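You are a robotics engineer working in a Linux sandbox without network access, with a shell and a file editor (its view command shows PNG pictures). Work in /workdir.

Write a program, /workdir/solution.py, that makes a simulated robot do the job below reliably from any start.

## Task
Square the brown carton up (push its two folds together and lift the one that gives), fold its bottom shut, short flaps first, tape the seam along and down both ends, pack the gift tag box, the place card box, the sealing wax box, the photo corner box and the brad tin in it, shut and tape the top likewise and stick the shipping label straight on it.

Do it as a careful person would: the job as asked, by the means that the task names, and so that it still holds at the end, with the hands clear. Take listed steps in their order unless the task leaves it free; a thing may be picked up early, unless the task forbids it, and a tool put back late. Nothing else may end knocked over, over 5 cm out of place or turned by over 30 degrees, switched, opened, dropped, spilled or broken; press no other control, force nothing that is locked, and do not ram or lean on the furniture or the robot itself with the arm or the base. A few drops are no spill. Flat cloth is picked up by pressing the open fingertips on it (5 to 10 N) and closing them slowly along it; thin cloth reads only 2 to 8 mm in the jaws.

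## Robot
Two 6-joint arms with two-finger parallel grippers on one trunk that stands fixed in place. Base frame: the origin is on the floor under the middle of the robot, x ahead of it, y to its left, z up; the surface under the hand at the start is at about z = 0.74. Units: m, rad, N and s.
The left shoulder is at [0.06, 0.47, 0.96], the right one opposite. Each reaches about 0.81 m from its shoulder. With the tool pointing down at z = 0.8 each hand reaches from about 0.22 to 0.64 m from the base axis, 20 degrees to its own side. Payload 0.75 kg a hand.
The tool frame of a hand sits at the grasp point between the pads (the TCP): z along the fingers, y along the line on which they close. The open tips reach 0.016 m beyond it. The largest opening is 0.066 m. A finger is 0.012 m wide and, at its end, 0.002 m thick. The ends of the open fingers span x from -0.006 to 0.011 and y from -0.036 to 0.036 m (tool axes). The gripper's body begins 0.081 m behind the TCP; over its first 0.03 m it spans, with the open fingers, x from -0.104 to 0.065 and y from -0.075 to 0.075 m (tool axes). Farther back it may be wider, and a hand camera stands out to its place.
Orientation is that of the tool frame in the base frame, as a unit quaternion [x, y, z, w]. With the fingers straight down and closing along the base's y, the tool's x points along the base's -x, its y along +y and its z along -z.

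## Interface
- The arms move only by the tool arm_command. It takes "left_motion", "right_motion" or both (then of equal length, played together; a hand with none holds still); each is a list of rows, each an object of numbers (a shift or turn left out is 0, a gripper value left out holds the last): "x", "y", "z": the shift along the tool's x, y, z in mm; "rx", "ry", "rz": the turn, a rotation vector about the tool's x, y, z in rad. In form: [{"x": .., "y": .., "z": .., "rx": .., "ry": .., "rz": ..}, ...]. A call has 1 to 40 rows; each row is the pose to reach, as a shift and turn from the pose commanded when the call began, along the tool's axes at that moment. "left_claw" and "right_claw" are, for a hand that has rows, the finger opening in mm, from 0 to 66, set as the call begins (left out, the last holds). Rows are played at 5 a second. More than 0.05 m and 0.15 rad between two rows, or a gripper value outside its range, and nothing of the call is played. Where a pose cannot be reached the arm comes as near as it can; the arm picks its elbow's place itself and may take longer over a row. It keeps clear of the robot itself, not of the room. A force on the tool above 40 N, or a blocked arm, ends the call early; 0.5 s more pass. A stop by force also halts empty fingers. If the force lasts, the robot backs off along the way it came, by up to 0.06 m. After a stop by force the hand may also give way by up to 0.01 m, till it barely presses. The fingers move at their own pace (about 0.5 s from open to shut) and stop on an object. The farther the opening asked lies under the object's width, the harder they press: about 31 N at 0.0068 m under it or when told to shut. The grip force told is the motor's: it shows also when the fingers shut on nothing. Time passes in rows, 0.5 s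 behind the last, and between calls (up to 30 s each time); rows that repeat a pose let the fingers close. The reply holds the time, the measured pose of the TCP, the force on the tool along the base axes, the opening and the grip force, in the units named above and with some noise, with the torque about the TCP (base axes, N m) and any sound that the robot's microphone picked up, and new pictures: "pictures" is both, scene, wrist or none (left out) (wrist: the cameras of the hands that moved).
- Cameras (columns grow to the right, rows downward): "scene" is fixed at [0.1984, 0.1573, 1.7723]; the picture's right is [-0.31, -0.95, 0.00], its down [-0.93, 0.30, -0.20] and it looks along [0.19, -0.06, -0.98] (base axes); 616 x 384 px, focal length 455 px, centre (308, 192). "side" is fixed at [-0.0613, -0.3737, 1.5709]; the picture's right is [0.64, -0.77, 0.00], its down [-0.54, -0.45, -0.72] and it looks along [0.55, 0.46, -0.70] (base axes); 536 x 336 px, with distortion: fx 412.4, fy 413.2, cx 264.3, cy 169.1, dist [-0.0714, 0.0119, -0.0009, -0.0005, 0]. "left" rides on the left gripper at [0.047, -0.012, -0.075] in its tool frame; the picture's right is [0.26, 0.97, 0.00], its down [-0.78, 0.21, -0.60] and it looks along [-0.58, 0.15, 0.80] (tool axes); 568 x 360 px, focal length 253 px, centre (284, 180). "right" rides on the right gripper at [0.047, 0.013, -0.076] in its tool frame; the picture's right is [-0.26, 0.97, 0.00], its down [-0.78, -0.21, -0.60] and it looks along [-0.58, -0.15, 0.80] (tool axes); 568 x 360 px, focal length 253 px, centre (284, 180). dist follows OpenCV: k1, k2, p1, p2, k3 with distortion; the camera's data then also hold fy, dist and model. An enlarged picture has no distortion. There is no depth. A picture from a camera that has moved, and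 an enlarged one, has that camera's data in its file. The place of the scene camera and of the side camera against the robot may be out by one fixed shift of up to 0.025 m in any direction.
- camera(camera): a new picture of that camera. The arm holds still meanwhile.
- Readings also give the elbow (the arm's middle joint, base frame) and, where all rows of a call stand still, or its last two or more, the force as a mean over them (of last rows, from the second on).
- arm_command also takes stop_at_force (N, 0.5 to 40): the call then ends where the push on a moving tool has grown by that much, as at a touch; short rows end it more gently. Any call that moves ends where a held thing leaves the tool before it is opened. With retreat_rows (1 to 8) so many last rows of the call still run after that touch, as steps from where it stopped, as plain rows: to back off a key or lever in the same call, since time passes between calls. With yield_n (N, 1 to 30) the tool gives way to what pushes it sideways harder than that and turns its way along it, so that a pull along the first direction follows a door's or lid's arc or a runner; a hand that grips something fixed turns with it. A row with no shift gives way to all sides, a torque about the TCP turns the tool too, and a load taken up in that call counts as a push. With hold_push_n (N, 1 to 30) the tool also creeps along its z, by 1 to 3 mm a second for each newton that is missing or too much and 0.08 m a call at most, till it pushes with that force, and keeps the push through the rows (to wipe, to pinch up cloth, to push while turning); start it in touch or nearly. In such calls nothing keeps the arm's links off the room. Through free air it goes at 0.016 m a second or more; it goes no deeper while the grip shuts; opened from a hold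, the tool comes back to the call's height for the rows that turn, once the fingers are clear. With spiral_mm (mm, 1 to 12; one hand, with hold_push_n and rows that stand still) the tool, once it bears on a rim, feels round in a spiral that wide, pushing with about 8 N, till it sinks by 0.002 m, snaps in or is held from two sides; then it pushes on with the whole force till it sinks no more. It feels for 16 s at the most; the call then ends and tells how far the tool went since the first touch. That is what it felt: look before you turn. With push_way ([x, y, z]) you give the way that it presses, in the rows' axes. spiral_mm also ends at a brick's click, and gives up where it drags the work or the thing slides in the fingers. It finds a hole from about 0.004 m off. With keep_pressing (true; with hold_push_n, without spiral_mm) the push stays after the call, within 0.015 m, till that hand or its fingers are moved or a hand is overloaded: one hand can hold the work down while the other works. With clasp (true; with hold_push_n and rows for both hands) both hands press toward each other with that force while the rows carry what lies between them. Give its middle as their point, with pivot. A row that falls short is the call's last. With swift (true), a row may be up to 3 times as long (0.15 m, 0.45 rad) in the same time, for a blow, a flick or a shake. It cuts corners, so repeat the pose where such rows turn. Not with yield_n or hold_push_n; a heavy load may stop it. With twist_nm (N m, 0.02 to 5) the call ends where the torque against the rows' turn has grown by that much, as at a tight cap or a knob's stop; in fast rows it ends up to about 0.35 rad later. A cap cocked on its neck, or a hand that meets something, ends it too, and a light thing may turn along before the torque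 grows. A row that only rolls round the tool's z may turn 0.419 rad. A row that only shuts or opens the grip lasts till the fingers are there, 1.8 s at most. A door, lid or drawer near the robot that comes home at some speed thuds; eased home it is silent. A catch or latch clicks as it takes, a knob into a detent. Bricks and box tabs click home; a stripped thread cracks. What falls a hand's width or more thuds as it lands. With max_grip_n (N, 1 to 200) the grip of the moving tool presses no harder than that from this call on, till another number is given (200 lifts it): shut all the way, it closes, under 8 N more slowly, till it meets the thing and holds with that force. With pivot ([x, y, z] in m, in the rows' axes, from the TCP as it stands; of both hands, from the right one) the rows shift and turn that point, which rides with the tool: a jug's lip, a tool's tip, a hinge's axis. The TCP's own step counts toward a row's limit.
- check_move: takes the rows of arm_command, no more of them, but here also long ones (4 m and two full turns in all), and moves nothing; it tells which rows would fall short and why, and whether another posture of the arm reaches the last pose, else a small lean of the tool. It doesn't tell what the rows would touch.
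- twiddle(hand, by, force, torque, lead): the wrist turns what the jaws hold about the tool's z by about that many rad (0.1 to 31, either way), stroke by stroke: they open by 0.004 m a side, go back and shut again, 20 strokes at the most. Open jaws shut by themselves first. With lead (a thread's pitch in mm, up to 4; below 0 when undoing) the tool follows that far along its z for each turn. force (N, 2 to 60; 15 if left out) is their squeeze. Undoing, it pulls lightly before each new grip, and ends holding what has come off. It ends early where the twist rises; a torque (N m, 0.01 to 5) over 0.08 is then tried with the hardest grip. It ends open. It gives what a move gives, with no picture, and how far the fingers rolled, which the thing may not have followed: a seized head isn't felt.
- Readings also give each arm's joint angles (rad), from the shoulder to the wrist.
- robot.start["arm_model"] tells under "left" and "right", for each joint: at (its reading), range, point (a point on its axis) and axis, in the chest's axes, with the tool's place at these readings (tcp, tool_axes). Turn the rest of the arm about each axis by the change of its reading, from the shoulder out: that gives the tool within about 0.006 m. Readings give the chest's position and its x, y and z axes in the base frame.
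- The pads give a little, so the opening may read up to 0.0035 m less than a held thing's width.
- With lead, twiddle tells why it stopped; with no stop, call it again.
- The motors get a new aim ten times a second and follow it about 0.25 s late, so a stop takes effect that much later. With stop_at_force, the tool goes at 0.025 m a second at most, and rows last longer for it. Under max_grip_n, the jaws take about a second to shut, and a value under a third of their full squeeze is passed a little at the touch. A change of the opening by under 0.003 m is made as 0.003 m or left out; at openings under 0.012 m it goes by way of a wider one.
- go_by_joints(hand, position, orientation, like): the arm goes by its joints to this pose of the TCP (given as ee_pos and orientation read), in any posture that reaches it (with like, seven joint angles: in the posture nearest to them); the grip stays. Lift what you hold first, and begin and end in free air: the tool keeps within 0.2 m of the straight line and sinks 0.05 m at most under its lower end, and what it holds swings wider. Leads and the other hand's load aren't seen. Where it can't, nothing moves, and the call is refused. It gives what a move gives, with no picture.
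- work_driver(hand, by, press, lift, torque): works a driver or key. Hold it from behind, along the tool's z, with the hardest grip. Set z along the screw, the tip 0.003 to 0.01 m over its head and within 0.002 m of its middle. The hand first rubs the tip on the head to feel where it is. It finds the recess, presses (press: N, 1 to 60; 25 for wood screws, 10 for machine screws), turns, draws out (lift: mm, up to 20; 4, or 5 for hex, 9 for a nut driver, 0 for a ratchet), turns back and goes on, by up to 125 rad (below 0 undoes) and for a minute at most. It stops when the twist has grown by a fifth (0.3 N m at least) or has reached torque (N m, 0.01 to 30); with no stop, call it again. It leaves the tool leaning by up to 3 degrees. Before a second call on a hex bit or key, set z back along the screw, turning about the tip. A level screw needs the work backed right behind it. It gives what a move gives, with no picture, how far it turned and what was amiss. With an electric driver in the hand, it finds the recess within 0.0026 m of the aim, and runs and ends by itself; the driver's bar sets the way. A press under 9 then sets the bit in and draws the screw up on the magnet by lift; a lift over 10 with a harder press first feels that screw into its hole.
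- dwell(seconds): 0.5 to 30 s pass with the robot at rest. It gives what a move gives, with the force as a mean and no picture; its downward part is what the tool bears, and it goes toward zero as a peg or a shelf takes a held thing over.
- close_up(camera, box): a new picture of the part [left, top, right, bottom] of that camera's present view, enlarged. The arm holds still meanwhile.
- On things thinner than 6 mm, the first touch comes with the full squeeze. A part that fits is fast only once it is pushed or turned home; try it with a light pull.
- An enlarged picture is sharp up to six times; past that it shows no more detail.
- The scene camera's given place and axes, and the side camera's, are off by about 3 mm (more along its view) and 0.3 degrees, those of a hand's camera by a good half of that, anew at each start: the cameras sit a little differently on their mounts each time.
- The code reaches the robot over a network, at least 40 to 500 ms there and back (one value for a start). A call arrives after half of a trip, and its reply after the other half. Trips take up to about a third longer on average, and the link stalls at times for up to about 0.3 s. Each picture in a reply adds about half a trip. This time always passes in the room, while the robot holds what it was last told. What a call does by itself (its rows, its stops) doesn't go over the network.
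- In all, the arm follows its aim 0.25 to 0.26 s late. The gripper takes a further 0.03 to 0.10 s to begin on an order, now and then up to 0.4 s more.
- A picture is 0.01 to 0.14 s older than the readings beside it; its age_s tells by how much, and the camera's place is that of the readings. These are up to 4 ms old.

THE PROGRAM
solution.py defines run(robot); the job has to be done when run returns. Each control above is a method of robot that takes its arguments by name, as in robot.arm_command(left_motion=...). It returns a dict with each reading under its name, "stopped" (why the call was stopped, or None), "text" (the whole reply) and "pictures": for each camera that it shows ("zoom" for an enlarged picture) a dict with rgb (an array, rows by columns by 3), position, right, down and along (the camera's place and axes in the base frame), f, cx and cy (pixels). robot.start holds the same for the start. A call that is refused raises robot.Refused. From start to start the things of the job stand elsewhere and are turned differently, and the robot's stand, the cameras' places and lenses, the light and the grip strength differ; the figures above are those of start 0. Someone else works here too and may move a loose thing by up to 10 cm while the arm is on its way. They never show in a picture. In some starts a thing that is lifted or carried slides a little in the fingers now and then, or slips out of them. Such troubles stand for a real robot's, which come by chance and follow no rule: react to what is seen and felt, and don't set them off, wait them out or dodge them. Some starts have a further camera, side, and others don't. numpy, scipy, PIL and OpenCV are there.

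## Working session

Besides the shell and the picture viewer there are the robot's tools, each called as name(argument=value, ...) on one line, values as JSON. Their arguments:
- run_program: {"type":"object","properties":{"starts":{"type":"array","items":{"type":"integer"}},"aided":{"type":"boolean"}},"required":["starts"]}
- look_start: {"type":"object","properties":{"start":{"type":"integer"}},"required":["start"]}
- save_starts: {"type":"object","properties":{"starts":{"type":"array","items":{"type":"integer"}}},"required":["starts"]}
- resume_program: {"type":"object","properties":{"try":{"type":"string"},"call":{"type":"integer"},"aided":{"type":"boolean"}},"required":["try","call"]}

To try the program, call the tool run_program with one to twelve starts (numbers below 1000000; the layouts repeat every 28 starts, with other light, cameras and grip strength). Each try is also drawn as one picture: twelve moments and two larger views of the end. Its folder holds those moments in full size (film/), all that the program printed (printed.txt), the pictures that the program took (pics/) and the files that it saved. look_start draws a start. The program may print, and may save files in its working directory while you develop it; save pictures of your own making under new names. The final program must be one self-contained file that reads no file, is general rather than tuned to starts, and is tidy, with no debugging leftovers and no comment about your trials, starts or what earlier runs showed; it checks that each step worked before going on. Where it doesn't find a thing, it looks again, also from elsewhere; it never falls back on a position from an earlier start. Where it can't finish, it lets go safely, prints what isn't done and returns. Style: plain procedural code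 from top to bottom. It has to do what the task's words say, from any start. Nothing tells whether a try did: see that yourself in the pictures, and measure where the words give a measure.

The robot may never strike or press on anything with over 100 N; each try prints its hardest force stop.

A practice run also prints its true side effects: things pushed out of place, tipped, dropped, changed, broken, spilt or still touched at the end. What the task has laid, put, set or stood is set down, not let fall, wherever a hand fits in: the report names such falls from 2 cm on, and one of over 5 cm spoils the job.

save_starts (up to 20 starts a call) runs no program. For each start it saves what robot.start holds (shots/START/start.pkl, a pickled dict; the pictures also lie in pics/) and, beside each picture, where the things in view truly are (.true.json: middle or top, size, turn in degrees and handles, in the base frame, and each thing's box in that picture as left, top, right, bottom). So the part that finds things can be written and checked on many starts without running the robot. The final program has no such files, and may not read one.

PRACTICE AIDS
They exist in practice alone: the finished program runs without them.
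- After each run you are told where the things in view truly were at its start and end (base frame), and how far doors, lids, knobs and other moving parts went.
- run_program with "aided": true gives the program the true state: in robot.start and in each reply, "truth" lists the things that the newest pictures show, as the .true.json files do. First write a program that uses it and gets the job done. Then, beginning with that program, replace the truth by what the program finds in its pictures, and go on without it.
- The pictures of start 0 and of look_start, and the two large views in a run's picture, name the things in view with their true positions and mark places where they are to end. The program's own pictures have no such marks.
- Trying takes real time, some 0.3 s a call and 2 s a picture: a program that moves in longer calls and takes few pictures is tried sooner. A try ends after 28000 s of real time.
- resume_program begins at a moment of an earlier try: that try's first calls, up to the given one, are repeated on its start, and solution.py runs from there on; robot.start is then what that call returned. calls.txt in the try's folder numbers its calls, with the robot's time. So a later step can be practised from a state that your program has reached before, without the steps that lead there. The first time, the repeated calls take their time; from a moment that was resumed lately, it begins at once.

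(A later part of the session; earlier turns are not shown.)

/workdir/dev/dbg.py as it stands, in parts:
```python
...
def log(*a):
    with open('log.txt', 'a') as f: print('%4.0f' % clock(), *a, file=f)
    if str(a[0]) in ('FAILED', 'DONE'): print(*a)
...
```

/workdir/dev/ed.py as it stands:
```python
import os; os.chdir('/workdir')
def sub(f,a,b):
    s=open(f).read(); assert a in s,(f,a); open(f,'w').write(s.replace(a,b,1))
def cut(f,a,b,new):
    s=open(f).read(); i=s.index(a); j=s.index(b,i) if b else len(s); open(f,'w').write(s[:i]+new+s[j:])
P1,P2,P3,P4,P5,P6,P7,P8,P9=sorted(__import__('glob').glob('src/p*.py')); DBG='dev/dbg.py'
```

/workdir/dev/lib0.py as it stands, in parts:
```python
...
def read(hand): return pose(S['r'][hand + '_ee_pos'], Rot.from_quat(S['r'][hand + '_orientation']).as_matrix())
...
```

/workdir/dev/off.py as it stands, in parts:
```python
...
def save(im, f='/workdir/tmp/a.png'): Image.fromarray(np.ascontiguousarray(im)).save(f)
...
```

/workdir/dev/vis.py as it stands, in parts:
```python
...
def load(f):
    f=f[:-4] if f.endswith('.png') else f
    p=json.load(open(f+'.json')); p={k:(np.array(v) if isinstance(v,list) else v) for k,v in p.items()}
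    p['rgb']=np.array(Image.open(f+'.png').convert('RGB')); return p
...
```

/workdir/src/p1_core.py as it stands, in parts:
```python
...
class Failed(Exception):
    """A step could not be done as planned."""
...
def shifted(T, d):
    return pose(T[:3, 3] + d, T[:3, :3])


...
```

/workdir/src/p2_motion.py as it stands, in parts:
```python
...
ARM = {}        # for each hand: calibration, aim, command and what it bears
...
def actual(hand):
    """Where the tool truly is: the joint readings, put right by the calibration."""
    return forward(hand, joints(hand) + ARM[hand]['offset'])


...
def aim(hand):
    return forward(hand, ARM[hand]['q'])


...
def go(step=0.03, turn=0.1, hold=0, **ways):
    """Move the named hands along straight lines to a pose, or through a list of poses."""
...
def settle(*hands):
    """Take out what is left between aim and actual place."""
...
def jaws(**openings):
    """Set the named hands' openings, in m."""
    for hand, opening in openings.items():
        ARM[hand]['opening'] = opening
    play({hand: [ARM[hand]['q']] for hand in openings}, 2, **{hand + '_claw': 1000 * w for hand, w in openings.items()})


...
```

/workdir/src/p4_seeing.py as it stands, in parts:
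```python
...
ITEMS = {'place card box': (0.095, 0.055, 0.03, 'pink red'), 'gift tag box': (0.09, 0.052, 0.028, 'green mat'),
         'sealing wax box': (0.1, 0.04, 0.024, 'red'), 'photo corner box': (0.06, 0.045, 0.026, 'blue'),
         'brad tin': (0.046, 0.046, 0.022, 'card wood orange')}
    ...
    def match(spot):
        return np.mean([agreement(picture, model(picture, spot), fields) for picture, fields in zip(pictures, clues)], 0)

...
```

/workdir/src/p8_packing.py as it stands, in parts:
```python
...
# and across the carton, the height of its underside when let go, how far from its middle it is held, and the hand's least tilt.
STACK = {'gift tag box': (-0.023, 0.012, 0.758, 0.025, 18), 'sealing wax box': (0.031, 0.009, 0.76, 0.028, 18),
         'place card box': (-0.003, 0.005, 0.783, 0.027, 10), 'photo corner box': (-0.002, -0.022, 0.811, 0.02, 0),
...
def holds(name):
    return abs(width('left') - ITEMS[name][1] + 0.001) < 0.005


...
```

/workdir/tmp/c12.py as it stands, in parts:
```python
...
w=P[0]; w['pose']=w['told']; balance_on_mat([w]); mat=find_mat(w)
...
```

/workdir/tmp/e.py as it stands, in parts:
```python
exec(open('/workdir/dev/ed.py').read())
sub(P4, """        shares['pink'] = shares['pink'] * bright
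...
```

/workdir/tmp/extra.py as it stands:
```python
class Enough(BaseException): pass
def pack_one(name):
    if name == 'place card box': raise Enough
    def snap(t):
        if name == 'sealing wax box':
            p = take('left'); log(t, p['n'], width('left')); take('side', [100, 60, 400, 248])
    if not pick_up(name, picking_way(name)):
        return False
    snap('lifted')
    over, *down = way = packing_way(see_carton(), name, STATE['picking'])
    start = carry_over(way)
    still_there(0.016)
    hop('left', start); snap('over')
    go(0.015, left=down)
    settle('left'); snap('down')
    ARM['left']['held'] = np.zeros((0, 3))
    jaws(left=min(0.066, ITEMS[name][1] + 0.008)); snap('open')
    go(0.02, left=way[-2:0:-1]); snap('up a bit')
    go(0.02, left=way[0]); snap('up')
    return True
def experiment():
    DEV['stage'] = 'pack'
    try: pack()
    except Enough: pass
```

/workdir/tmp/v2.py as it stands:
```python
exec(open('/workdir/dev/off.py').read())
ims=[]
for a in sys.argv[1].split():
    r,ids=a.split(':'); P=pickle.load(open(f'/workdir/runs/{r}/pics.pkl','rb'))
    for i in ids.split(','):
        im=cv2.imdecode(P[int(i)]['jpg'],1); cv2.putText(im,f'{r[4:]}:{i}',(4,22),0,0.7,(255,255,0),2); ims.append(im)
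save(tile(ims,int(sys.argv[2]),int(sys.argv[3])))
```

resume_program(try="157_start111", call=427)

```text
start 111: the program ran to its end; ended at 839 s after 75 calls; force stops 0; side effects: none; picture: runs/159_start111/film.png
truly, at the start (base frame, m): brown carton middle [0.476, 0.025, 0.742], turned -91.0 degrees; gift tag box middle [0.568, 0.329, 0.759], turned -96.0 degrees; brown carton inside top [0.434, 0.026, 0.818], turned -91.0 degrees; place card box middle [0.564, 0.24, 0.76], turned -90.0 degrees; sealing wax box middle [0.434, 0.336, 0.757], turned -90.0 degrees; photo corner box middle [0.455, 0.245, 0.758], turned -96.0 degrees; brad tin middle [0.375, 0.248, 0.756], turned -93.0 degrees; shipping label middle [0.493, -0.509, 0.815], turned -73.0 degrees; order tray middle [0.482, 0.288, 0.745], turned -93.0 degrees; brown carton left bottom flap middle [0.394, 0.062, 0.748], turned to 0.0 degrees (shut 90.0, open 0.0); brown carton back bottom flap middle [0.386, -0.123, 0.751], turned to 0.0 degrees (shut 90.0, open 0.0); brown carton left wall middle [0.477, 0.06, 0.748], turned to 2.0 degrees (shut 90.0, open 0.0); brown carton front bottom flap middle [0.39, 0.027, 0.742], turned to 0.0 degrees (shut 90.0, open 0.0); brown carton back wall middle [0.473, -0.125, 0.751], turned to 178.0 degrees (shut 90.0, open 0.0); brown carton left top flap middle [0.559, 0.058, 0.748], turned to 0.0 degrees (shut 90.0, open 0.0); brown carton front top flap middle [0.562, 0.023, 0.742], turned to 0.0 degrees (shut 90.0, open 0.0)
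truly, at the end (base frame, m): brown carton middle [0.296, 0.03, 0.79], turned 101.0 degrees; gift tag box middle [0.356, 0.021, 0.76], turned -72.0 degrees; brown carton inside top [0.371, 0.044, 0.748], turned 101.0 degrees; place card box middle [0.564, 0.24, 0.76], turned -90.0 degrees; sealing wax box middle [0.372, 0.079, 0.759], turned -79.0 degrees; photo corner box middle [0.455, 0.245, 0.758], turned -96.0 degrees; brad tin middle [0.375, 0.248, 0.756], turned -93.0 degrees; shipping label middle [0.493, -0.509, 0.815], turned -73.0 degrees; label feeder middle [0.518, -0.501, 0.777], turned -73.0 degrees
truly, parts that move: brown carton left bottom flap turns from 90 (shut) to 0 (open) degrees: 0 at the start, 0 to 159.6 on the way, 89.9 at the end; brown carton back bottom flap turns from 90 (shut) to 0 (open) degrees: 0 at the start, -1.5 to 90.5 on the way, 90.1 at the end; brown carton left wall turns from 90 (shut) to 0 (open) degrees: 2 at the start, 2 to 124.7 on the way, 87.4 at the end; brown carton front bottom flap turns from 90 (shut) to 0 (open) degrees: 0 at the start, -1.5 to 90.4 on the way, 90.3 at the end; brown carton back wall turns from 90 (shut) to 0 (open) degrees: 178 at the start, 55.3 to 178 on the way, 92.6 at the end; brown carton left top flap turns from 90 (shut) to 0 (open) degrees: 0 at the start, 0 to 0 on the way, -0 at the end; brown carton front top flap turns from 90 (shut) to 0 (open) degrees: 0 at the start, -0.3 to 2.8 on the way, -0.2 at the end; brown carton back top flap turns from 90 (shut) to 0 (open) degrees: 0 at the start, -2.8 to 2.7 on the way, 1.1 at the end
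```

```bash
cd /workdir; cat runs/159_start111/log.txt | tail -22 | cut -c1-150; tail -12 runs/159_start111/moves.txt | cut -c1-120; python3 - <<'E'
import pickle
P=pickle.load(open('/workdir/runs/159_start111/pics.pkl','rb'))
print([(p['n'],p['camera']) for p in P])
E
```

```text
 744 resumed /workdir/runs/157_start111/marks/00744.5_pack.pkl 744.5
 744 gift tag box scene 0 [569 330] -5.8 m0.64
 744 gift tag box scene 1 [569 330] -5.2 m0.62
 751 carton 2 upright [425 -44] 90.0 [92  0  0  0  0] m0.76 d [1 1] 
 767 carton 3 upright [379  39] 100.2 [94  0 -1 -3  0] m0.79 d [3 0] 
 772 gift tag box left 4 [568 330] -5.0 m0.70
 779 carton 5 upright [379  39] 99.7 [94  0 -1 -1  2] m0.80 d [0 0] 
 782 carton 6 upright [375  38] 99.7 [94 -4 -1 -3  1] m0.45 d [-4 -1] 
 799 sealing wax box scene 7 [435 336] 0.2 m0.53
 799 sealing wax box scene 8 [435 336] 0.8 m0.50
 804 sealing wax box left 9 [433 337] 0.0 m0.59
 813 lifted 10 0.0391
 813 carton 12 upright [373  52] 101.7 [93 -1  0 -1  1] m0.63 d [-2 14] 
 817 carton 13 upright [372  50] 102.0 [93 -2 -2  0  2] m0.43 d [-1 -2] 
 819 over 14 0.0391
 826 down 16 0.0391
 828 open 18 0.0481
 831 up a bit 20 0.0481
 834 up 22 0.0481
 838 place card box scene 24 [565 241] 1.8 m0.53
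 838 place card box scene 25 [565 241] 1.2 m0.57
 807.2 471 l [463 336 753] err [ 4.7 -1.3  1. ] push [0. 0. 0.] F [-9.  4.  3.] w56.3
 808.2 472 l [463 336 753] err [-2.2 -0.7 -0.4] push [0. 0. 0.] F [ 9. -3. -8.] w56.3
 809.1 473 l [463 336 753] err [1.2 0.6 0.7] push [0. 0. 0.] F [-9.  3.  4.] w56.3
 810.6 474 l [463 336 753] err [1.6 0.1 1. ] push [0. 0. 0.] F [-8.  2.  2.] w39.1
 813.3 475 l [463 336 953] err [0.7 3.1 0.4] push [0. 0. 0.] F [ 0. -0. -8.] w39.1
 823.4 485 l [403  90 768] err [3.9 1.7 5.6] push [0. 0. 0.] F [-2.  3. 11.] w39.1
 824.3 486 l [403  90 768] err [ 3.9 -2.1  6.3] push [0. 0. 0.] F [-6. 15. 13.] w39.1
 825.2 487 l [403  90 768] err [ 5.8 -0.8  5.6] push [0. 0. 0.] F [ 7. -2. 21.] w39.1
 826.2 488 l [403  90 768] err [ 3.8 -1.9  6.2] push [0. 0. 0.] F [ 7. -3. 25.] w39.1
 828.5 491 l [403  90 768] err [ 2.7 -1.6  5.4] push [0. 0. 0.] F [ 4.  1. 25.] w48.1
 830.7 494 l [409  60 798] err [-14.5   1.6 -20.4] push [0. 0. 0.] F [-8. 13.  2.] w48.1
 833.7 497 l [409  60 953] err [-11.   -4.6 -19.4] push [0. 0. 0.] F [-0.  1. -7.] w48.1
[(0, 'scene'), (1, 'scene'), (2, 'scene'), (3, 'scene'), (4, 'left'), (5, 'scene'), (6, 'scene'), (7, 'scene'), (8, 'scene'), (9, 'left'), (10, 'left'), (11, 'side'), (12, 'scene'), (13, 'scene'), (14, 'left'), (15, 'side'), (16, 'left'), (17, 'side'), (18, 'left'), (19, 'side'), (20, 'left'), (21, 'side'), (22, 'left'), (23, 'side'), (24, 'scene'), (25, 'scene')]
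```

```bash
cd /workdir && python3 tmp/v2.py "159_start111:5,12,10,14,16,18,20,22" 4 330
```

```text
(no output)
```

View /workdir/tmp/a.png

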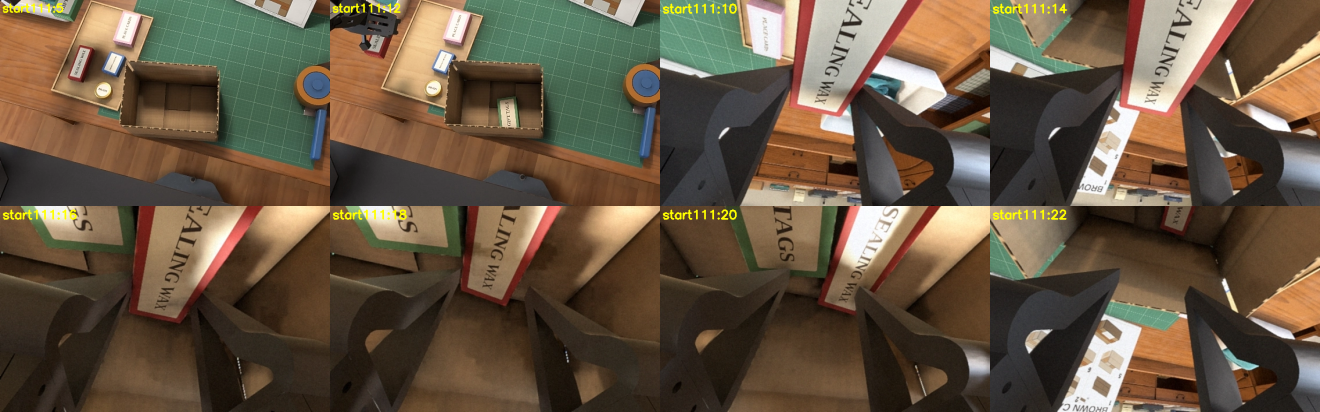

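```bash
cd /workdir && rm -f tmp/extra.py; sed -n '474,483p' runs/157_start111/calls.txt; cat > solution.py <<'E'
def run(robot):
    print(robot.start['left_width'], robot.start['left_wrist_force'])
    robot.camera(camera='left'); robot.camera(camera='side'); robot.close_up(camera='scene', box=[180, 120, 420, 270])
E
```

```text
474 813.6 s arm_command
475 813.8 s close_up
476 815.2 s go_by_joints
477 817.1 s go_by_joints
478 817.3 s close_up
479 818.7 s go_by_joints
480 822.6 s arm_command
481 823.9 s arm_command
482 827.2 s arm_command
483 829.2 s go_by_joints
```

resume_program(try="157_start111", call=480)

```text
start 111: the program ran to its end; ended at 824 s after 3 calls; force stops 0; side effects: order sealing wax is still touched; picture: runs/160_start111/film.png
truly, at the start (base frame, m): brown carton middle [0.476, 0.025, 0.742], turned -91.0 degrees; gift tag box middle [0.568, 0.329, 0.759], turned -96.0 degrees; brown carton inside top [0.434, 0.026, 0.818], turned -91.0 degrees; place card box middle [0.564, 0.24, 0.76], turned -90.0 degrees; sealing wax box middle [0.434, 0.336, 0.757], turned -90.0 degrees; photo corner box middle [0.455, 0.245, 0.758], turned -96.0 degrees; brad tin middle [0.375, 0.248, 0.756], turned -93.0 degrees; shipping label middle [0.493, -0.509, 0.815], turned -73.0 degrees; order tray middle [0.482, 0.288, 0.745], turned -93.0 degrees; brown carton left bottom flap middle [0.394, 0.062, 0.748], turned to 0.0 degrees (shut 90.0, open 0.0); brown carton back bottom flap middle [0.386, -0.123, 0.751], turned to 0.0 degrees (shut 90.0, open 0.0); brown carton left wall middle [0.477, 0.06, 0.748], turned to 2.0 degrees (shut 90.0, open 0.0); brown carton front bottom flap middle [0.39, 0.027, 0.742], turned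 to 0.0 degrees (shut 90.0, open 0.0); brown carton back wall middle [0.473, -0.125, 0.751], turned to 178.0 degrees (shut 90.0, open 0.0); brown carton left top flap middle [0.559, 0.058, 0.748], turned to 0.0 degrees (shut 90.0, open 0.0); brown carton front top flap middle [0.562, 0.023, 0.742], turned to 0.0 degrees (shut 90.0, open 0.0)
truly, at the end (base frame, m): brown carton middle [0.302, 0.024, 0.79], turned 100.0 degrees; gift tag box middle [0.361, 0.022, 0.762], turned -64.0 degrees; brown carton inside top [0.378, 0.038, 0.748], turned 100.0 degrees; place card box middle [0.564, 0.24, 0.76], turned -90.0 degrees; sealing wax box middle [0.383, 0.071, 0.783], turned -80.0 degrees; photo corner box middle [0.455, 0.245, 0.758], turned -96.0 degrees; brad tin middle [0.375, 0.248, 0.756], turned -93.0 degrees; shipping label middle [0.493, -0.509, 0.815], turned -73.0 degrees; brown carton back wall middle [0.452, 0.058, 0.79], turned to 92.6 degrees (shut 90.0, open 0.0); brown carton back bottom flap middle [0.415, 0.051, 0.742], turned to 90.2 degrees (shut 90.0, open 0.0); brown carton right bottom flap middle [0.366, 0.114, 0.746], turned to 90.9 degrees (shut 90.0, open 0.0); brown carton right wall middle [0.357, 0.151, 0.79], turned to 87.4 degrees (shut 90.0, open 0.0); brown carton front bottom flap middle [0.34, 0.031, 0.742], turned to 90.3 degrees (shut 90.0, open 0.0); brown carton back top flap middle [0.452, 0.058, 0.876], turned to 0.2 degrees (shut 90.0, open 0.0); brown carton left bottom flap middle [0.389, -0.032, 0.746], turned to 89.9 degrees (shut 90.0, open 0.0); brown carton right top flap middle [0.357, 0.151, 0.872], turned to 0.0 degrees (shut 90.0, open 0.0)
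truly, parts that move: brown carton left bottom flap turns from 90 (shut) to 0 (open) degrees: 0 at the start, 0 to 90 on the way, 89.9 at the end; brown carton back bottom flap turns from 90 (shut) to 0 (open) degrees: 0 at the start, 0 to 90.2 on the way, 90.2 at the end; brown carton left wall turns from 90 (shut) to 0 (open) degrees: 2 at the start, 2 to 87.4 on the way, 87.4 at the end; brown carton front bottom flap turns from 90 (shut) to 0 (open) degrees: 0 at the start, 0 to 90.3 on the way, 90.3 at the end; brown carton back wall turns from 90 (shut) to 0 (open) degrees: 178 at the start, 92.6 to 178 on the way, 92.6 at the end; brown carton left top flap turns from 90 (shut) to 0 (open) degrees: 0 at the start, 0 to 0 on the way, -0 at the end; brown carton front top flap turns from 90 (shut) to 0 (open) degrees: 0 at the start, -0.3 to 1.2 on the way, -0.3 at the end; brown carton right top flap turns from 90 (shut) to 0 (open) degrees: 0 at the start, 0 to 0 on the way, 0 at the end
0.0392 [-1.9, 2.2, 13.5]
```

```bash
cd /workdir && python3 - <<'E'
from PIL import Image
import glob
fs=sorted(glob.glob('runs/160_start111/pics/*.png'))[-3:]; print(fs)
o=Image.new('RGB',(1290,280))
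for k,f in enumerate(fs): o.paste(Image.open(f).resize((430,275)),(k*430,0))
o.save('tmp/a.png')
E
grep -n "ITEMS =" -A3 src/p4*.py; grep -n "def hand_points" -B8 -A14 src/p1*.py
```

```text
['runs/160_start111/pics/536_left.png', 'runs/160_start111/pics/538_side.png', 'runs/160_start111/pics/539_zoom.png']
9:ITEMS = {'place card box': (0.095, 0.055, 0.03, 'pink red'), 'gift tag box': (0.09, 0.052, 0.028, 'green mat'),
10-         'sealing wax box': (0.1, 0.04, 0.024, 'red'), 'photo corner box': (0.06, 0.045, 0.026, 'blue'),
11-         'brad tin': (0.046, 0.046, 0.022, 'card wood orange')}
12-# The ways that such a thing may come to rest, and how each one rests now. One that stands has its label toward its -y.
174-    return min(found, key=lambda q: np.abs(q - near).sum())
175-
176-
177-def slack(q):
178-    """How far the joints are from their ends."""
179-    return min((q - LIMITS[:, 0]).min(), (LIMITS[:, 1] - q).min())
180-
181-
182:def hand_points(hand, opening):
183-    """Points on the outside of a hand, in its tool frame: rail, two cameras, motor, wrist and fingers."""
184-    y = -0.012 * SIDE[hand]
185-    parts = [shell((-0.022, 0.022), (-0.075, 0.075), (-0.1, -0.072), 0.03),
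186-             shell((0.036, 0.062), (y - 0.018, y + 0.018), (-0.09, -0.066), 0.04),
187-             shell((-0.098, -0.065), (-0.022, 0.022), (-0.135, -0.098), 0.04),
188-             shell((-0.122, -0.098), (-0.022, 0.022), (-0.135, -0.115), 0.05),
189-             shell((-0.07, 0.036), (-0.03, 0.03), (-0.15, -0.113), 0.04),
190-             shell((-0.035, 0.035), (-0.035, 0.035), (-0.235, -0.15), 0.04)]
191-    for z in (0.016, 0.004, -0.012, -0.03, -0.046, -0.06):
192-        t = min(1, (0.016 - z) / 0.062)
193-        outer = opening / 2 + 0.002 + 0.023 * t
194-        parts.append(corners((-0.004 - 0.023 * t, 0.008 + 0.019 * t), (-outer, outer), (z,)))
195-    return np.vstack(parts)
```

View /workdir/tmp/a.png

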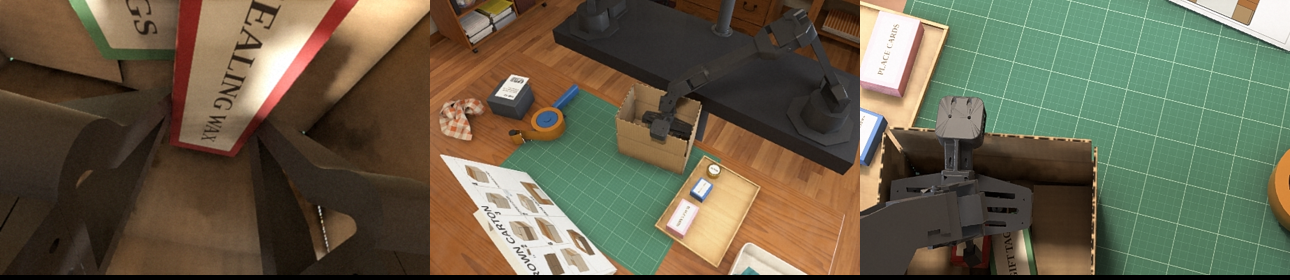

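```bash
cd /workdir && awk '($1>776 && $1<800)' runs/157_start111/moves.txt | cut -c1-120; echo; python3 - <<'E'
import glob,re,numpy as np
# for every packed item: error at set-down, number of settles, error after withdrawal
for d in sorted(glob.glob('/workdir/runs/15[17]_start*')):
    try: L=open(d+'/log.txt').read(); M=open(d+'/moves.txt').read().split('\n')
    except: continue
    a=re.search(r'(\d+) MARK pack',L); b=re.search(r'(\d+) MARK fold_shut2',L)
    if not(a and b): continue
    a,b=int(a.group(1)),int(b.group(1)); out=[]; rows=[]
    for m in M:
        x=re.match(r'\s*([\d.]+) \d+ l \[\s*(-?\d+)\s+(-?\d+)\s+(\d+)\] err \[(.*?)\].* F \[(.*?)\] w([\d.]+)',m)
        if x and a<float(x.group(1))<b: rows.append((int(x.group(3)),int(x.group(4)),np.array(x.group(5).split(),float),np.array(x.group(6).split(),float),float(x.group(7))))
    i=0
    while i<len(rows):
        y,z=rows[i][:2]
        if z in(766,768,791,819) and y<170:
            j=i
            while rows[j][1]==z: j+=1
            out.append('%d:%d z%+.0f>%+.0f up%+.0f'%(z,j-i-2,rows[i][2][2],rows[j-2][2][2],rows[j][2][2])); i=j
        i+=1
    print(d[-3:],' | '.join(out))
E
```

```text
 776.5 449 l [594 328 753] err [ 3.1 -1.4  1.7] push [0. 0. 0.] F [-0.  1. -7.] w66.1
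 777.4 450 l [594 328 753] err [-0.9 -0.8 -0.7] push [0. 0. 0.] F [14. -4. -7.] w66.1
 778.9 451 l [594 328 753] err [-2.6 -0.  -0.7] push [0. 0. 0.] F [12. -4.  0.] w47.9
 781.6 452 l [594 328 953] err [-1.4 -2.1 -2.3] push [0. 0. 0.] F [-0. -0. -6.] w47.9
 790.2 458 l [421  25 766] err [ 0.6 -2.5  8.3] push [0. 0. 0.] F [-4.  6.  9.] w47.9
 791.1 459 l [421  25 766] err [ 4.7 -1.4  8. ] push [0. 0. 0.] F [-6. 11. 16.] w47.9
 792.0 460 l [421  25 766] err [ 5.5 -1.8  7.7] push [0. 0. 0.] F [-1.  5. 19.] w47.9
 793.0 461 l [421  25 766] err [ 4.8 -0.7  7.7] push [0. 0. 0.] F [ 0.  4. 24.] w47.9
 794.5 462 l [421  25 766] err [ 2.4 -0.8  7.5] push [0. 0. 0.] F [-4. 11. 24.] w59.8
 797.6 463 l [417  47 953] err [ -5.6  -2.3 -22.6] push [0. 0. 0.] F [-0.  0. -6.] w59.8

100 766:3 z+8>+7 up-24 | 791:3 z-2>+2 up+2 | 819:2 z+1>+1 up+0 | 819:2 z-2>+1 up+6
101 766:3 z+8>+7 up-25 | 768:3 z+6>+5 up-20 | 791:3 z-2>-0 up+1 | 819:2 z-2>+0 up+1 | 819:0 z-1>-1 up+2
102 766:3 z+8>+8 up-26 | 768:3 z+6>+6 up-20 | 791:3 z-3>+0 up+3 | 819:2 z-2>-0 up+0 | 819:0 z-1>-1 up+0
103 766:3 z+8>+7 up-23 | 768:3 z+6>+6 up-17 | 791:1 z-2>-1 up+1 | 819:0 z-0>-0 up+0 | 819:1 z+7>-1 up-9
104 766:3 z+8>+8 up-25 | 768:3 z+7>+5 up-20 | 791:3 z-2>-2 up-0 | 819:3 z-3>-0 up-4 | 819:3 z+6>+2 up-12
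105 766:3 z+7>+8 up-23 | 791:3 z+5>-0 up+0 | 819:1 z-0>-1 up+0 | 819:0 z+0>+0 up+0
113 766:3 z+8>+8 up-24 | 768:3 z+7>+6 up-20 | 791:3 z-3>-3 up+1 | 819:3 z-1>-1 up+1 | 819:3 z-3>-2 up+2
114 766:3 z+8>+8 up-25 | 768:3 z+7>+6 up-22 | 791:1 z-1>+0 up+1 | 819:0 z+0>+0 up+1 | 819:0 z-1>-1 up+2
t93 766:0 z+0>+0 up+1 | 768:3 z+6>+6 up-18 | 791:3 z-2>+1 up+6 | 819:0 z-1>-1 up+0 | 819:1 z-1>-1 up+1
t96 766:3 z+7>+6 up-18 | 768:0 z+10>+10 up-3 | 791:3 z-5>+1 up+3 | 819:0 z+1>+1 up-0 | 819:3 z-1>+3 up+7
t97 766:3 z+8>+7 up-20 | 768:0 z+11>+11 up+1 | 791:0 z+1>+1 up-2 | 819:0 z-0>-0 up+1 | 819:0 z-1>-1 up-1
106 766:3 z+7>+7 up-22 | 768:3 z+6>+5 up-17 | 791:2 z-1>+1 up+3 | 819:0 z+0>+0 up+0 | 819:0 z-1>-1 up+1
107 766:4 z+7>+8 up-0 | 768:4 z+6>+5 up-1 | 791:3 z-3>-1 up+1 | 819:1 z-1>-1 up+0 | 819:0 z-1>-1 up-2
108 766:3 z+7>+8 up-22 | 768:0 z+11>+11 up+0 | 791:1 z-2>-0 up+4 | 819:3 z-2>-0 up+0 | 819:1 z-2>-0 up+1
110 766:3 z+7>+8 up-22 | 768:0 z+9>+9 up+1 | 791:3 z+3>-0 up+2 | 819:1 z-2>+0 up+4 | 819:0 z-0>-0 up+1
111 766:3 z+8>+8 up-23 | 768:0 z+9>+9 up+1 | 791:3 z+6>+6 up-19 | 819:3 z+5>+4 up-18 | 819:3 z+4>+2 up-13
112 766:3 z+7>+6 up-20 | 768:0 z+10>+10 up+0 | 791:3 z+4>-0 up+4 | 819:1 z-0>-1 up+1 | 819:0 z-0>-0 up+1
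115 766:3 z+7>+8 up-21 | 768:3 z+6>+5 up-18 | 791:3 z-2>+2 up+5 | 819:3 z-1>+2 up-1 | 819:0 z+1>+1 up-0
116 766:3 z+8>+7 up-23 | 768:3 z+6>+6 up-18 | 791:3 z-3>-2 up-1 | 819:2 z-1>-1 up+0 | 819:0 z-1>-1 up+1
117 766:0 z+9>+9 up-2 | 768:3 z+7>+6 up-22 | 791:3 z-3>+1 up+2 | 819:1 z-2>+1 up+3 | 819:0 z-1>-1 up-2
118 766:3 z+7>+7 up-20 | 768:0 z+10>+10 up+1 | 791:1 z-2>+0 up+3 | 819:1 z-2>+0 up+6 | 819:3 z-1>-6 up-4
119 766:3 z+8>+8 up-24 | 768:3 z+8>+6 up-23 | 791:3 z+3>+0 up+4 | 819:3 z-2>+2 up+3 | 819:0 z-1>-1 up+1
```

```bash
cd /workdir && python3 - <<'E'
import glob,re,numpy as np
for d in sorted(glob.glob('/workdir/runs/1[45][179]_start*')):
    try: L=open(d+'/log.txt').read(); M=open(d+'/moves.txt').read().split('\n')
    except: continue
    a=re.search(r'(\d+) MARK fold_shut2',L); b=re.search(r'(\d+) MARK lay_strip3',L)
    if not a: continue
    a,b=int(a.group(1)),int(b.group(1)) if b else 9999; out=[]
    for h in 'lr':
        rows=[]
        for m in M:
            x=re.match(r'\s*([\d.]+) \d+ %s \[\s*(-?\d+)\s+(-?\d+)\s+(\d+)\] err \[(.*?)\].* F \[(.*?)\] w([\d.]+)'%h,m)
            if x and a<float(x.group(1))<b and 805<int(x.group(4))<818: rows.append((float(x.group(5).split()[2]),float(x.group(7))))
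        if rows: out.append('%s z%+.0f w%.0f'%(h,rows[0][0],min(r[1] for r in rows)))
    print(d[-12:],*out,sep=' | ')
E
sed -n 1,60p src/p5*.py | grep -n "def still_there" -A22; grep -n "def rise" -A12 src/p*.py
```

```text
/149_start89 | l z+4 w12 | r z+7 w12
/149_start90 | l z+3 w11 | r z+5 w10
151_start100 | l z+4 w11 | r z+8 w12
151_start101 | l z+5 w12 | r z+4 w12
151_start102 | l z+4 w12 | r z+7 w12
151_start103 | l z+4 w11 | r z+6 w12
151_start104 | l z+3 w12 | r z+6 w12
151_start105 | l z+5 w12 | r z+8 w12
151_start113 | l z+5 w12 | r z+4 w14
151_start114 | l z+4 w11 | r z+7 w11
/151_start93 | l z+2 w12 | r z+6 w11
/151_start96 | l z+5 w12 | r z+7 w15
/151_start97 | l z+3 w12 | r z+5 w12
157_start106 | l z+4 w12 | r z+4 w14
157_start107 | l z+4 w13 | r z+6 w12
157_start108 | l z+5 w12 | r z+8 w12
157_start110 | l z+2 w11 | r z+7 w12
157_start111 | l z+18 w30 | r z+4 w25
157_start112 | l z+4 w12 | r z+8 w10
157_start115 | l z+4 w12 | r z+8 w12
157_start116 | l z+4 w11 | r z+4 w12
157_start117 | l z+4 w13 | r z+6 w12
157_start118 | l z+4 w11 | r z+5 w12
157_start119 | l z+5 w12 | r z+6 w12
15:def still_there(within=0.012):
16-    """See whether the carton has stayed where it was, and the hands near it did not have to leave for that look."""
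17-    before, hands = SPOT['carton'], [aim(hand) for hand in SIDE]
18-    return apart(see_carton(), before) < within and np.allclose(hands, [aim(hand) for hand in SIDE])
19-
20-
21-def come_to_carton(plan, opening):
22-    """Bring both hands to the start of the ways that the plan gives for the carton's spot, again if it is moved meanwhile."""
23-    for _ in range(4):
24-        ways = plan(SPOT['carton'][:3])
25-        come_near(ways, opening)
26-        if still_there():
27-            return ways
28-    raise Failed('the carton keeps being moved')
29-
30-
31-def span():
32-    return np.linalg.norm(fingertip('left') - fingertip('right'))
33-
34-
35-def rise(*hands, by=0.1):
36-    for hand in hands:
37-        push(hand, np.zeros(3))
src/p5_carton.py:35:def rise(*hands, by=0.1):
src/p5_carton.py-36-    for hand in hands:
src/p5_carton.py-37-        push(hand, np.zeros(3))
src/p5_carton.py-38-    go(**{hand: shifted(aim(hand), by * Z) for hand in hands})
src/p5_carton.py-39-
src/p5_carton.py-40-
src/p5_carton.py-41-def nudge(hand, start, move, name):
src/p5_carton.py-42-    """Come down beside a thing with shut fingertips, and push them along this move."""
src/p5_carton.py-43-    points = [start + 0.12 * Z, start, start + move, start + 0.6 * move + 0.12 * Z]
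src/p5_carton.py-44-    ways = [[tip(p, tool(bearing(start - SHOULDER[hand]) + turn, tilt)) for p in points] for tilt in (5, 20, 35, 50) for turn in (0, -40, 40)]
src/p5_carton.py-45-    way = max(ways, key=lambda way: min(spare(hand, way, 0, (name,)), spare(hand, way[:2], 0), 0.08))
src/p5_carton.py-46-    if room(hand, way[1:2], 0) < -0.002:
src/p5_carton.py-47-        raise Failed(f'there is no room for a hand beside the {name}')
```

```bash
cd /workdir && python3 - <<'E'
exec(open('/workdir/dev/ed.py').read())
sub(P8,"(-0.023, 0.012, 0.758, 0.025, 18), 'sealing wax box': (0.031, 0.009, 0.76, 0.028, 18)","(-0.023, 0.012, 0.759, 0.025, 22), 'sealing wax box': (0.031, 0.009, 0.761, 0.028, 22)")
sub(P8,"""    go(0.015, left=down)
    settle('left')
    if holds(name) and actual('left')[2, 3] - aim('left')[2, 3] > 0.018:
        go(0.02, left=way[-2::-1])
        raise Failed(f'the {name} does not go down into the carton')
    ARM['left']['held'] = np.zeros((0, 3))
    jaws(left=min(0.066, ITEMS[name][1] + 0.008))
    go(0.02, left=way[-2::-1])
""","""    go(0.015, left=down[:-1])
    settle('left')
    go(0.01, left=down[-1])
    if holds(name) and actual('left')[2, 3] - aim('left')[2, 3] > 0.018:
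        go(0.02, left=way[-2::-1])
        raise Failed(f'the {name} does not go down into the carton')
    ARM['left']['held'] = np.zeros((0, 3))
    jaws(left=min(0.066, ITEMS[name][1] + 0.008))
    go(0.015, left=[shifted(down[-1], 0.045 * Z), over])
""")
E
cat > solution.py <<'E'
import numpy as np
def run(robot):
    m = lambda r: {k: int(np.mean(p['rgb'])) for k, p in r['pictures'].items()}
    print(m(robot.start))
    print(m(robot.close_up(camera='right', box=[200, 20, 400, 146])))
    print(m(robot.camera(camera='right')))
    robot.dwell(seconds=10)
    print(m(robot.camera(camera='right')))
    print(m(robot.arm_command(right_motion=[dict(z=-20)], pictures='wrist')))
    print(m(robot.close_up(camera='right', box=[0, 0, 568, 360])))
E
```

```text
(no output)
```

run_program(starts=[109])

```text
start 109: the program ran to its end; ended at 13 s after 6 calls; force stops 0; side effects: none; picture: runs/161_start109/film.png
truly, at the start (base frame, m): brown carton middle [0.458, -0.023, 0.742], turned -81.0 degrees; gift tag box middle [0.57, 0.29, 0.759], turned -93.0 degrees; brown carton inside top [0.417, -0.029, 0.818], turned -81.0 degrees; place card box middle [0.57, 0.2, 0.76], turned -87.0 degrees; sealing wax box middle [0.435, 0.29, 0.757], turned -87.0 degrees; photo corner box middle [0.46, 0.2, 0.758], turned -93.0 degrees; brad tin middle [0.38, 0.2, 0.756], turned -90.0 degrees; shipping label middle [0.525, -0.532, 0.815], turned -116.0 degrees; brown carton back bottom flap middle [0.397, -0.185, 0.751], turned to 0.0 degrees (shut 90.0, open 0.0); brown carton front bottom flap middle [0.373, -0.037, 0.742], turned to 0.0 degrees (shut 90.0, open 0.0); brown carton left bottom flap middle [0.371, -0.001, 0.748], turned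 to 0.0 degrees (shut 90.0, open 0.0); brown carton back wall middle [0.482, -0.171, 0.751], turned to 178.0 degrees (shut 90.0, open 0.0); brown carton left wall middle [0.453, 0.012, 0.748], turned to 2.0 degrees (shut 90.0, open 0.0); order tray middle [0.485, 0.245, 0.745], turned -90.0 degrees; brown carton back top flap middle [0.567, -0.157, 0.751], turned to 0.0 degrees (shut 90.0, open 0.0); brown carton left top flap middle [0.534, 0.025, 0.748], turned to 0.0 degrees (shut 90.0, open 0.0)
truly, at the end (base frame, m): brown carton middle [0.458, -0.023, 0.742], turned -81.0 degrees; gift tag box middle [0.57, 0.29, 0.759], turned -93.0 degrees; brown carton inside top [0.417, -0.029, 0.818], turned -81.0 degrees; place card box middle [0.57, 0.2, 0.76], turned -87.0 degrees; sealing wax box middle [0.435, 0.29, 0.757], turned -87.0 degrees; photo corner box middle [0.46, 0.2, 0.758], turned -93.0 degrees; brad tin middle [0.38, 0.2, 0.756], turned -90.0 degrees; shipping label middle [0.525, -0.532, 0.815], turned -116.0 degrees; brown carton back bottom flap middle [0.397, -0.185, 0.751], turned to 0.0 degrees (shut 90.0, open 0.0); brown carton front bottom flap middle [0.373, -0.037, 0.742], turned to 0.0 degrees (shut 90.0, open 0.0); brown carton left bottom flap middle [0.371, -0.001, 0.748], turned to 0.0 degrees (shut 90.0, open 0.0); brown carton back wall middle [0.482, -0.171, 0.751], turned to 178.0 degrees (shut 90.0, open 0.0); brown carton left wall middle [0.453, 0.012, 0.748], turned to 2.0 degrees (shut 90.0, open 0.0); order tray middle [0.485, 0.245, 0.745], turned -90.0 degrees; brown carton left top flap middle [0.534, 0.025, 0.748], turned to 0.0 degrees (shut 90.0, open 0.0); brown carton back top flap middle [0.567, -0.157, 0.751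], turned to 0.0 degrees (shut 90.0, open 0.0)
truly, parts that move: brown carton back bottom flap turns from 90 (shut) to 0 (open) degrees: 0 at the start, 0 to 0 on the way, 0 at the end; brown carton front bottom flap turns from 90 (shut) to 0 (open) degrees: 0 at the start, 0 to 0 on the way, 0 at the end; brown carton left bottom flap turns from 90 (shut) to 0 (open) degrees: 0 at the start, 0 to 0 on the way, 0 at the end; brown carton back wall turns from 90 (shut) to 0 (open) degrees: 178 at the start, 178 to 178 on the way, 178 at the end; brown carton left wall turns from 90 (shut) to 0 (open) degrees: 2 at the start, 2 to 2 on the way, 2 at the end; brown carton back top flap turns from 90 (shut) to 0 (open) degrees: 0 at the start, 0 to 0 on the way, 0 at the end; brown carton left top flap turns from 90 (shut) to 0 (open) degrees: 0 at the start, 0 to 0 on the way, 0 at the end
{'scene': 100, 'right': 218, 'left': 108, 'side': 78}
{'zoom': 238}
{'right': 211}
{'right': 217}
{'right': 210}
{'zoom': 214}
```

```bash
cd /workdir && ./mk
```

```text
(no output)
```

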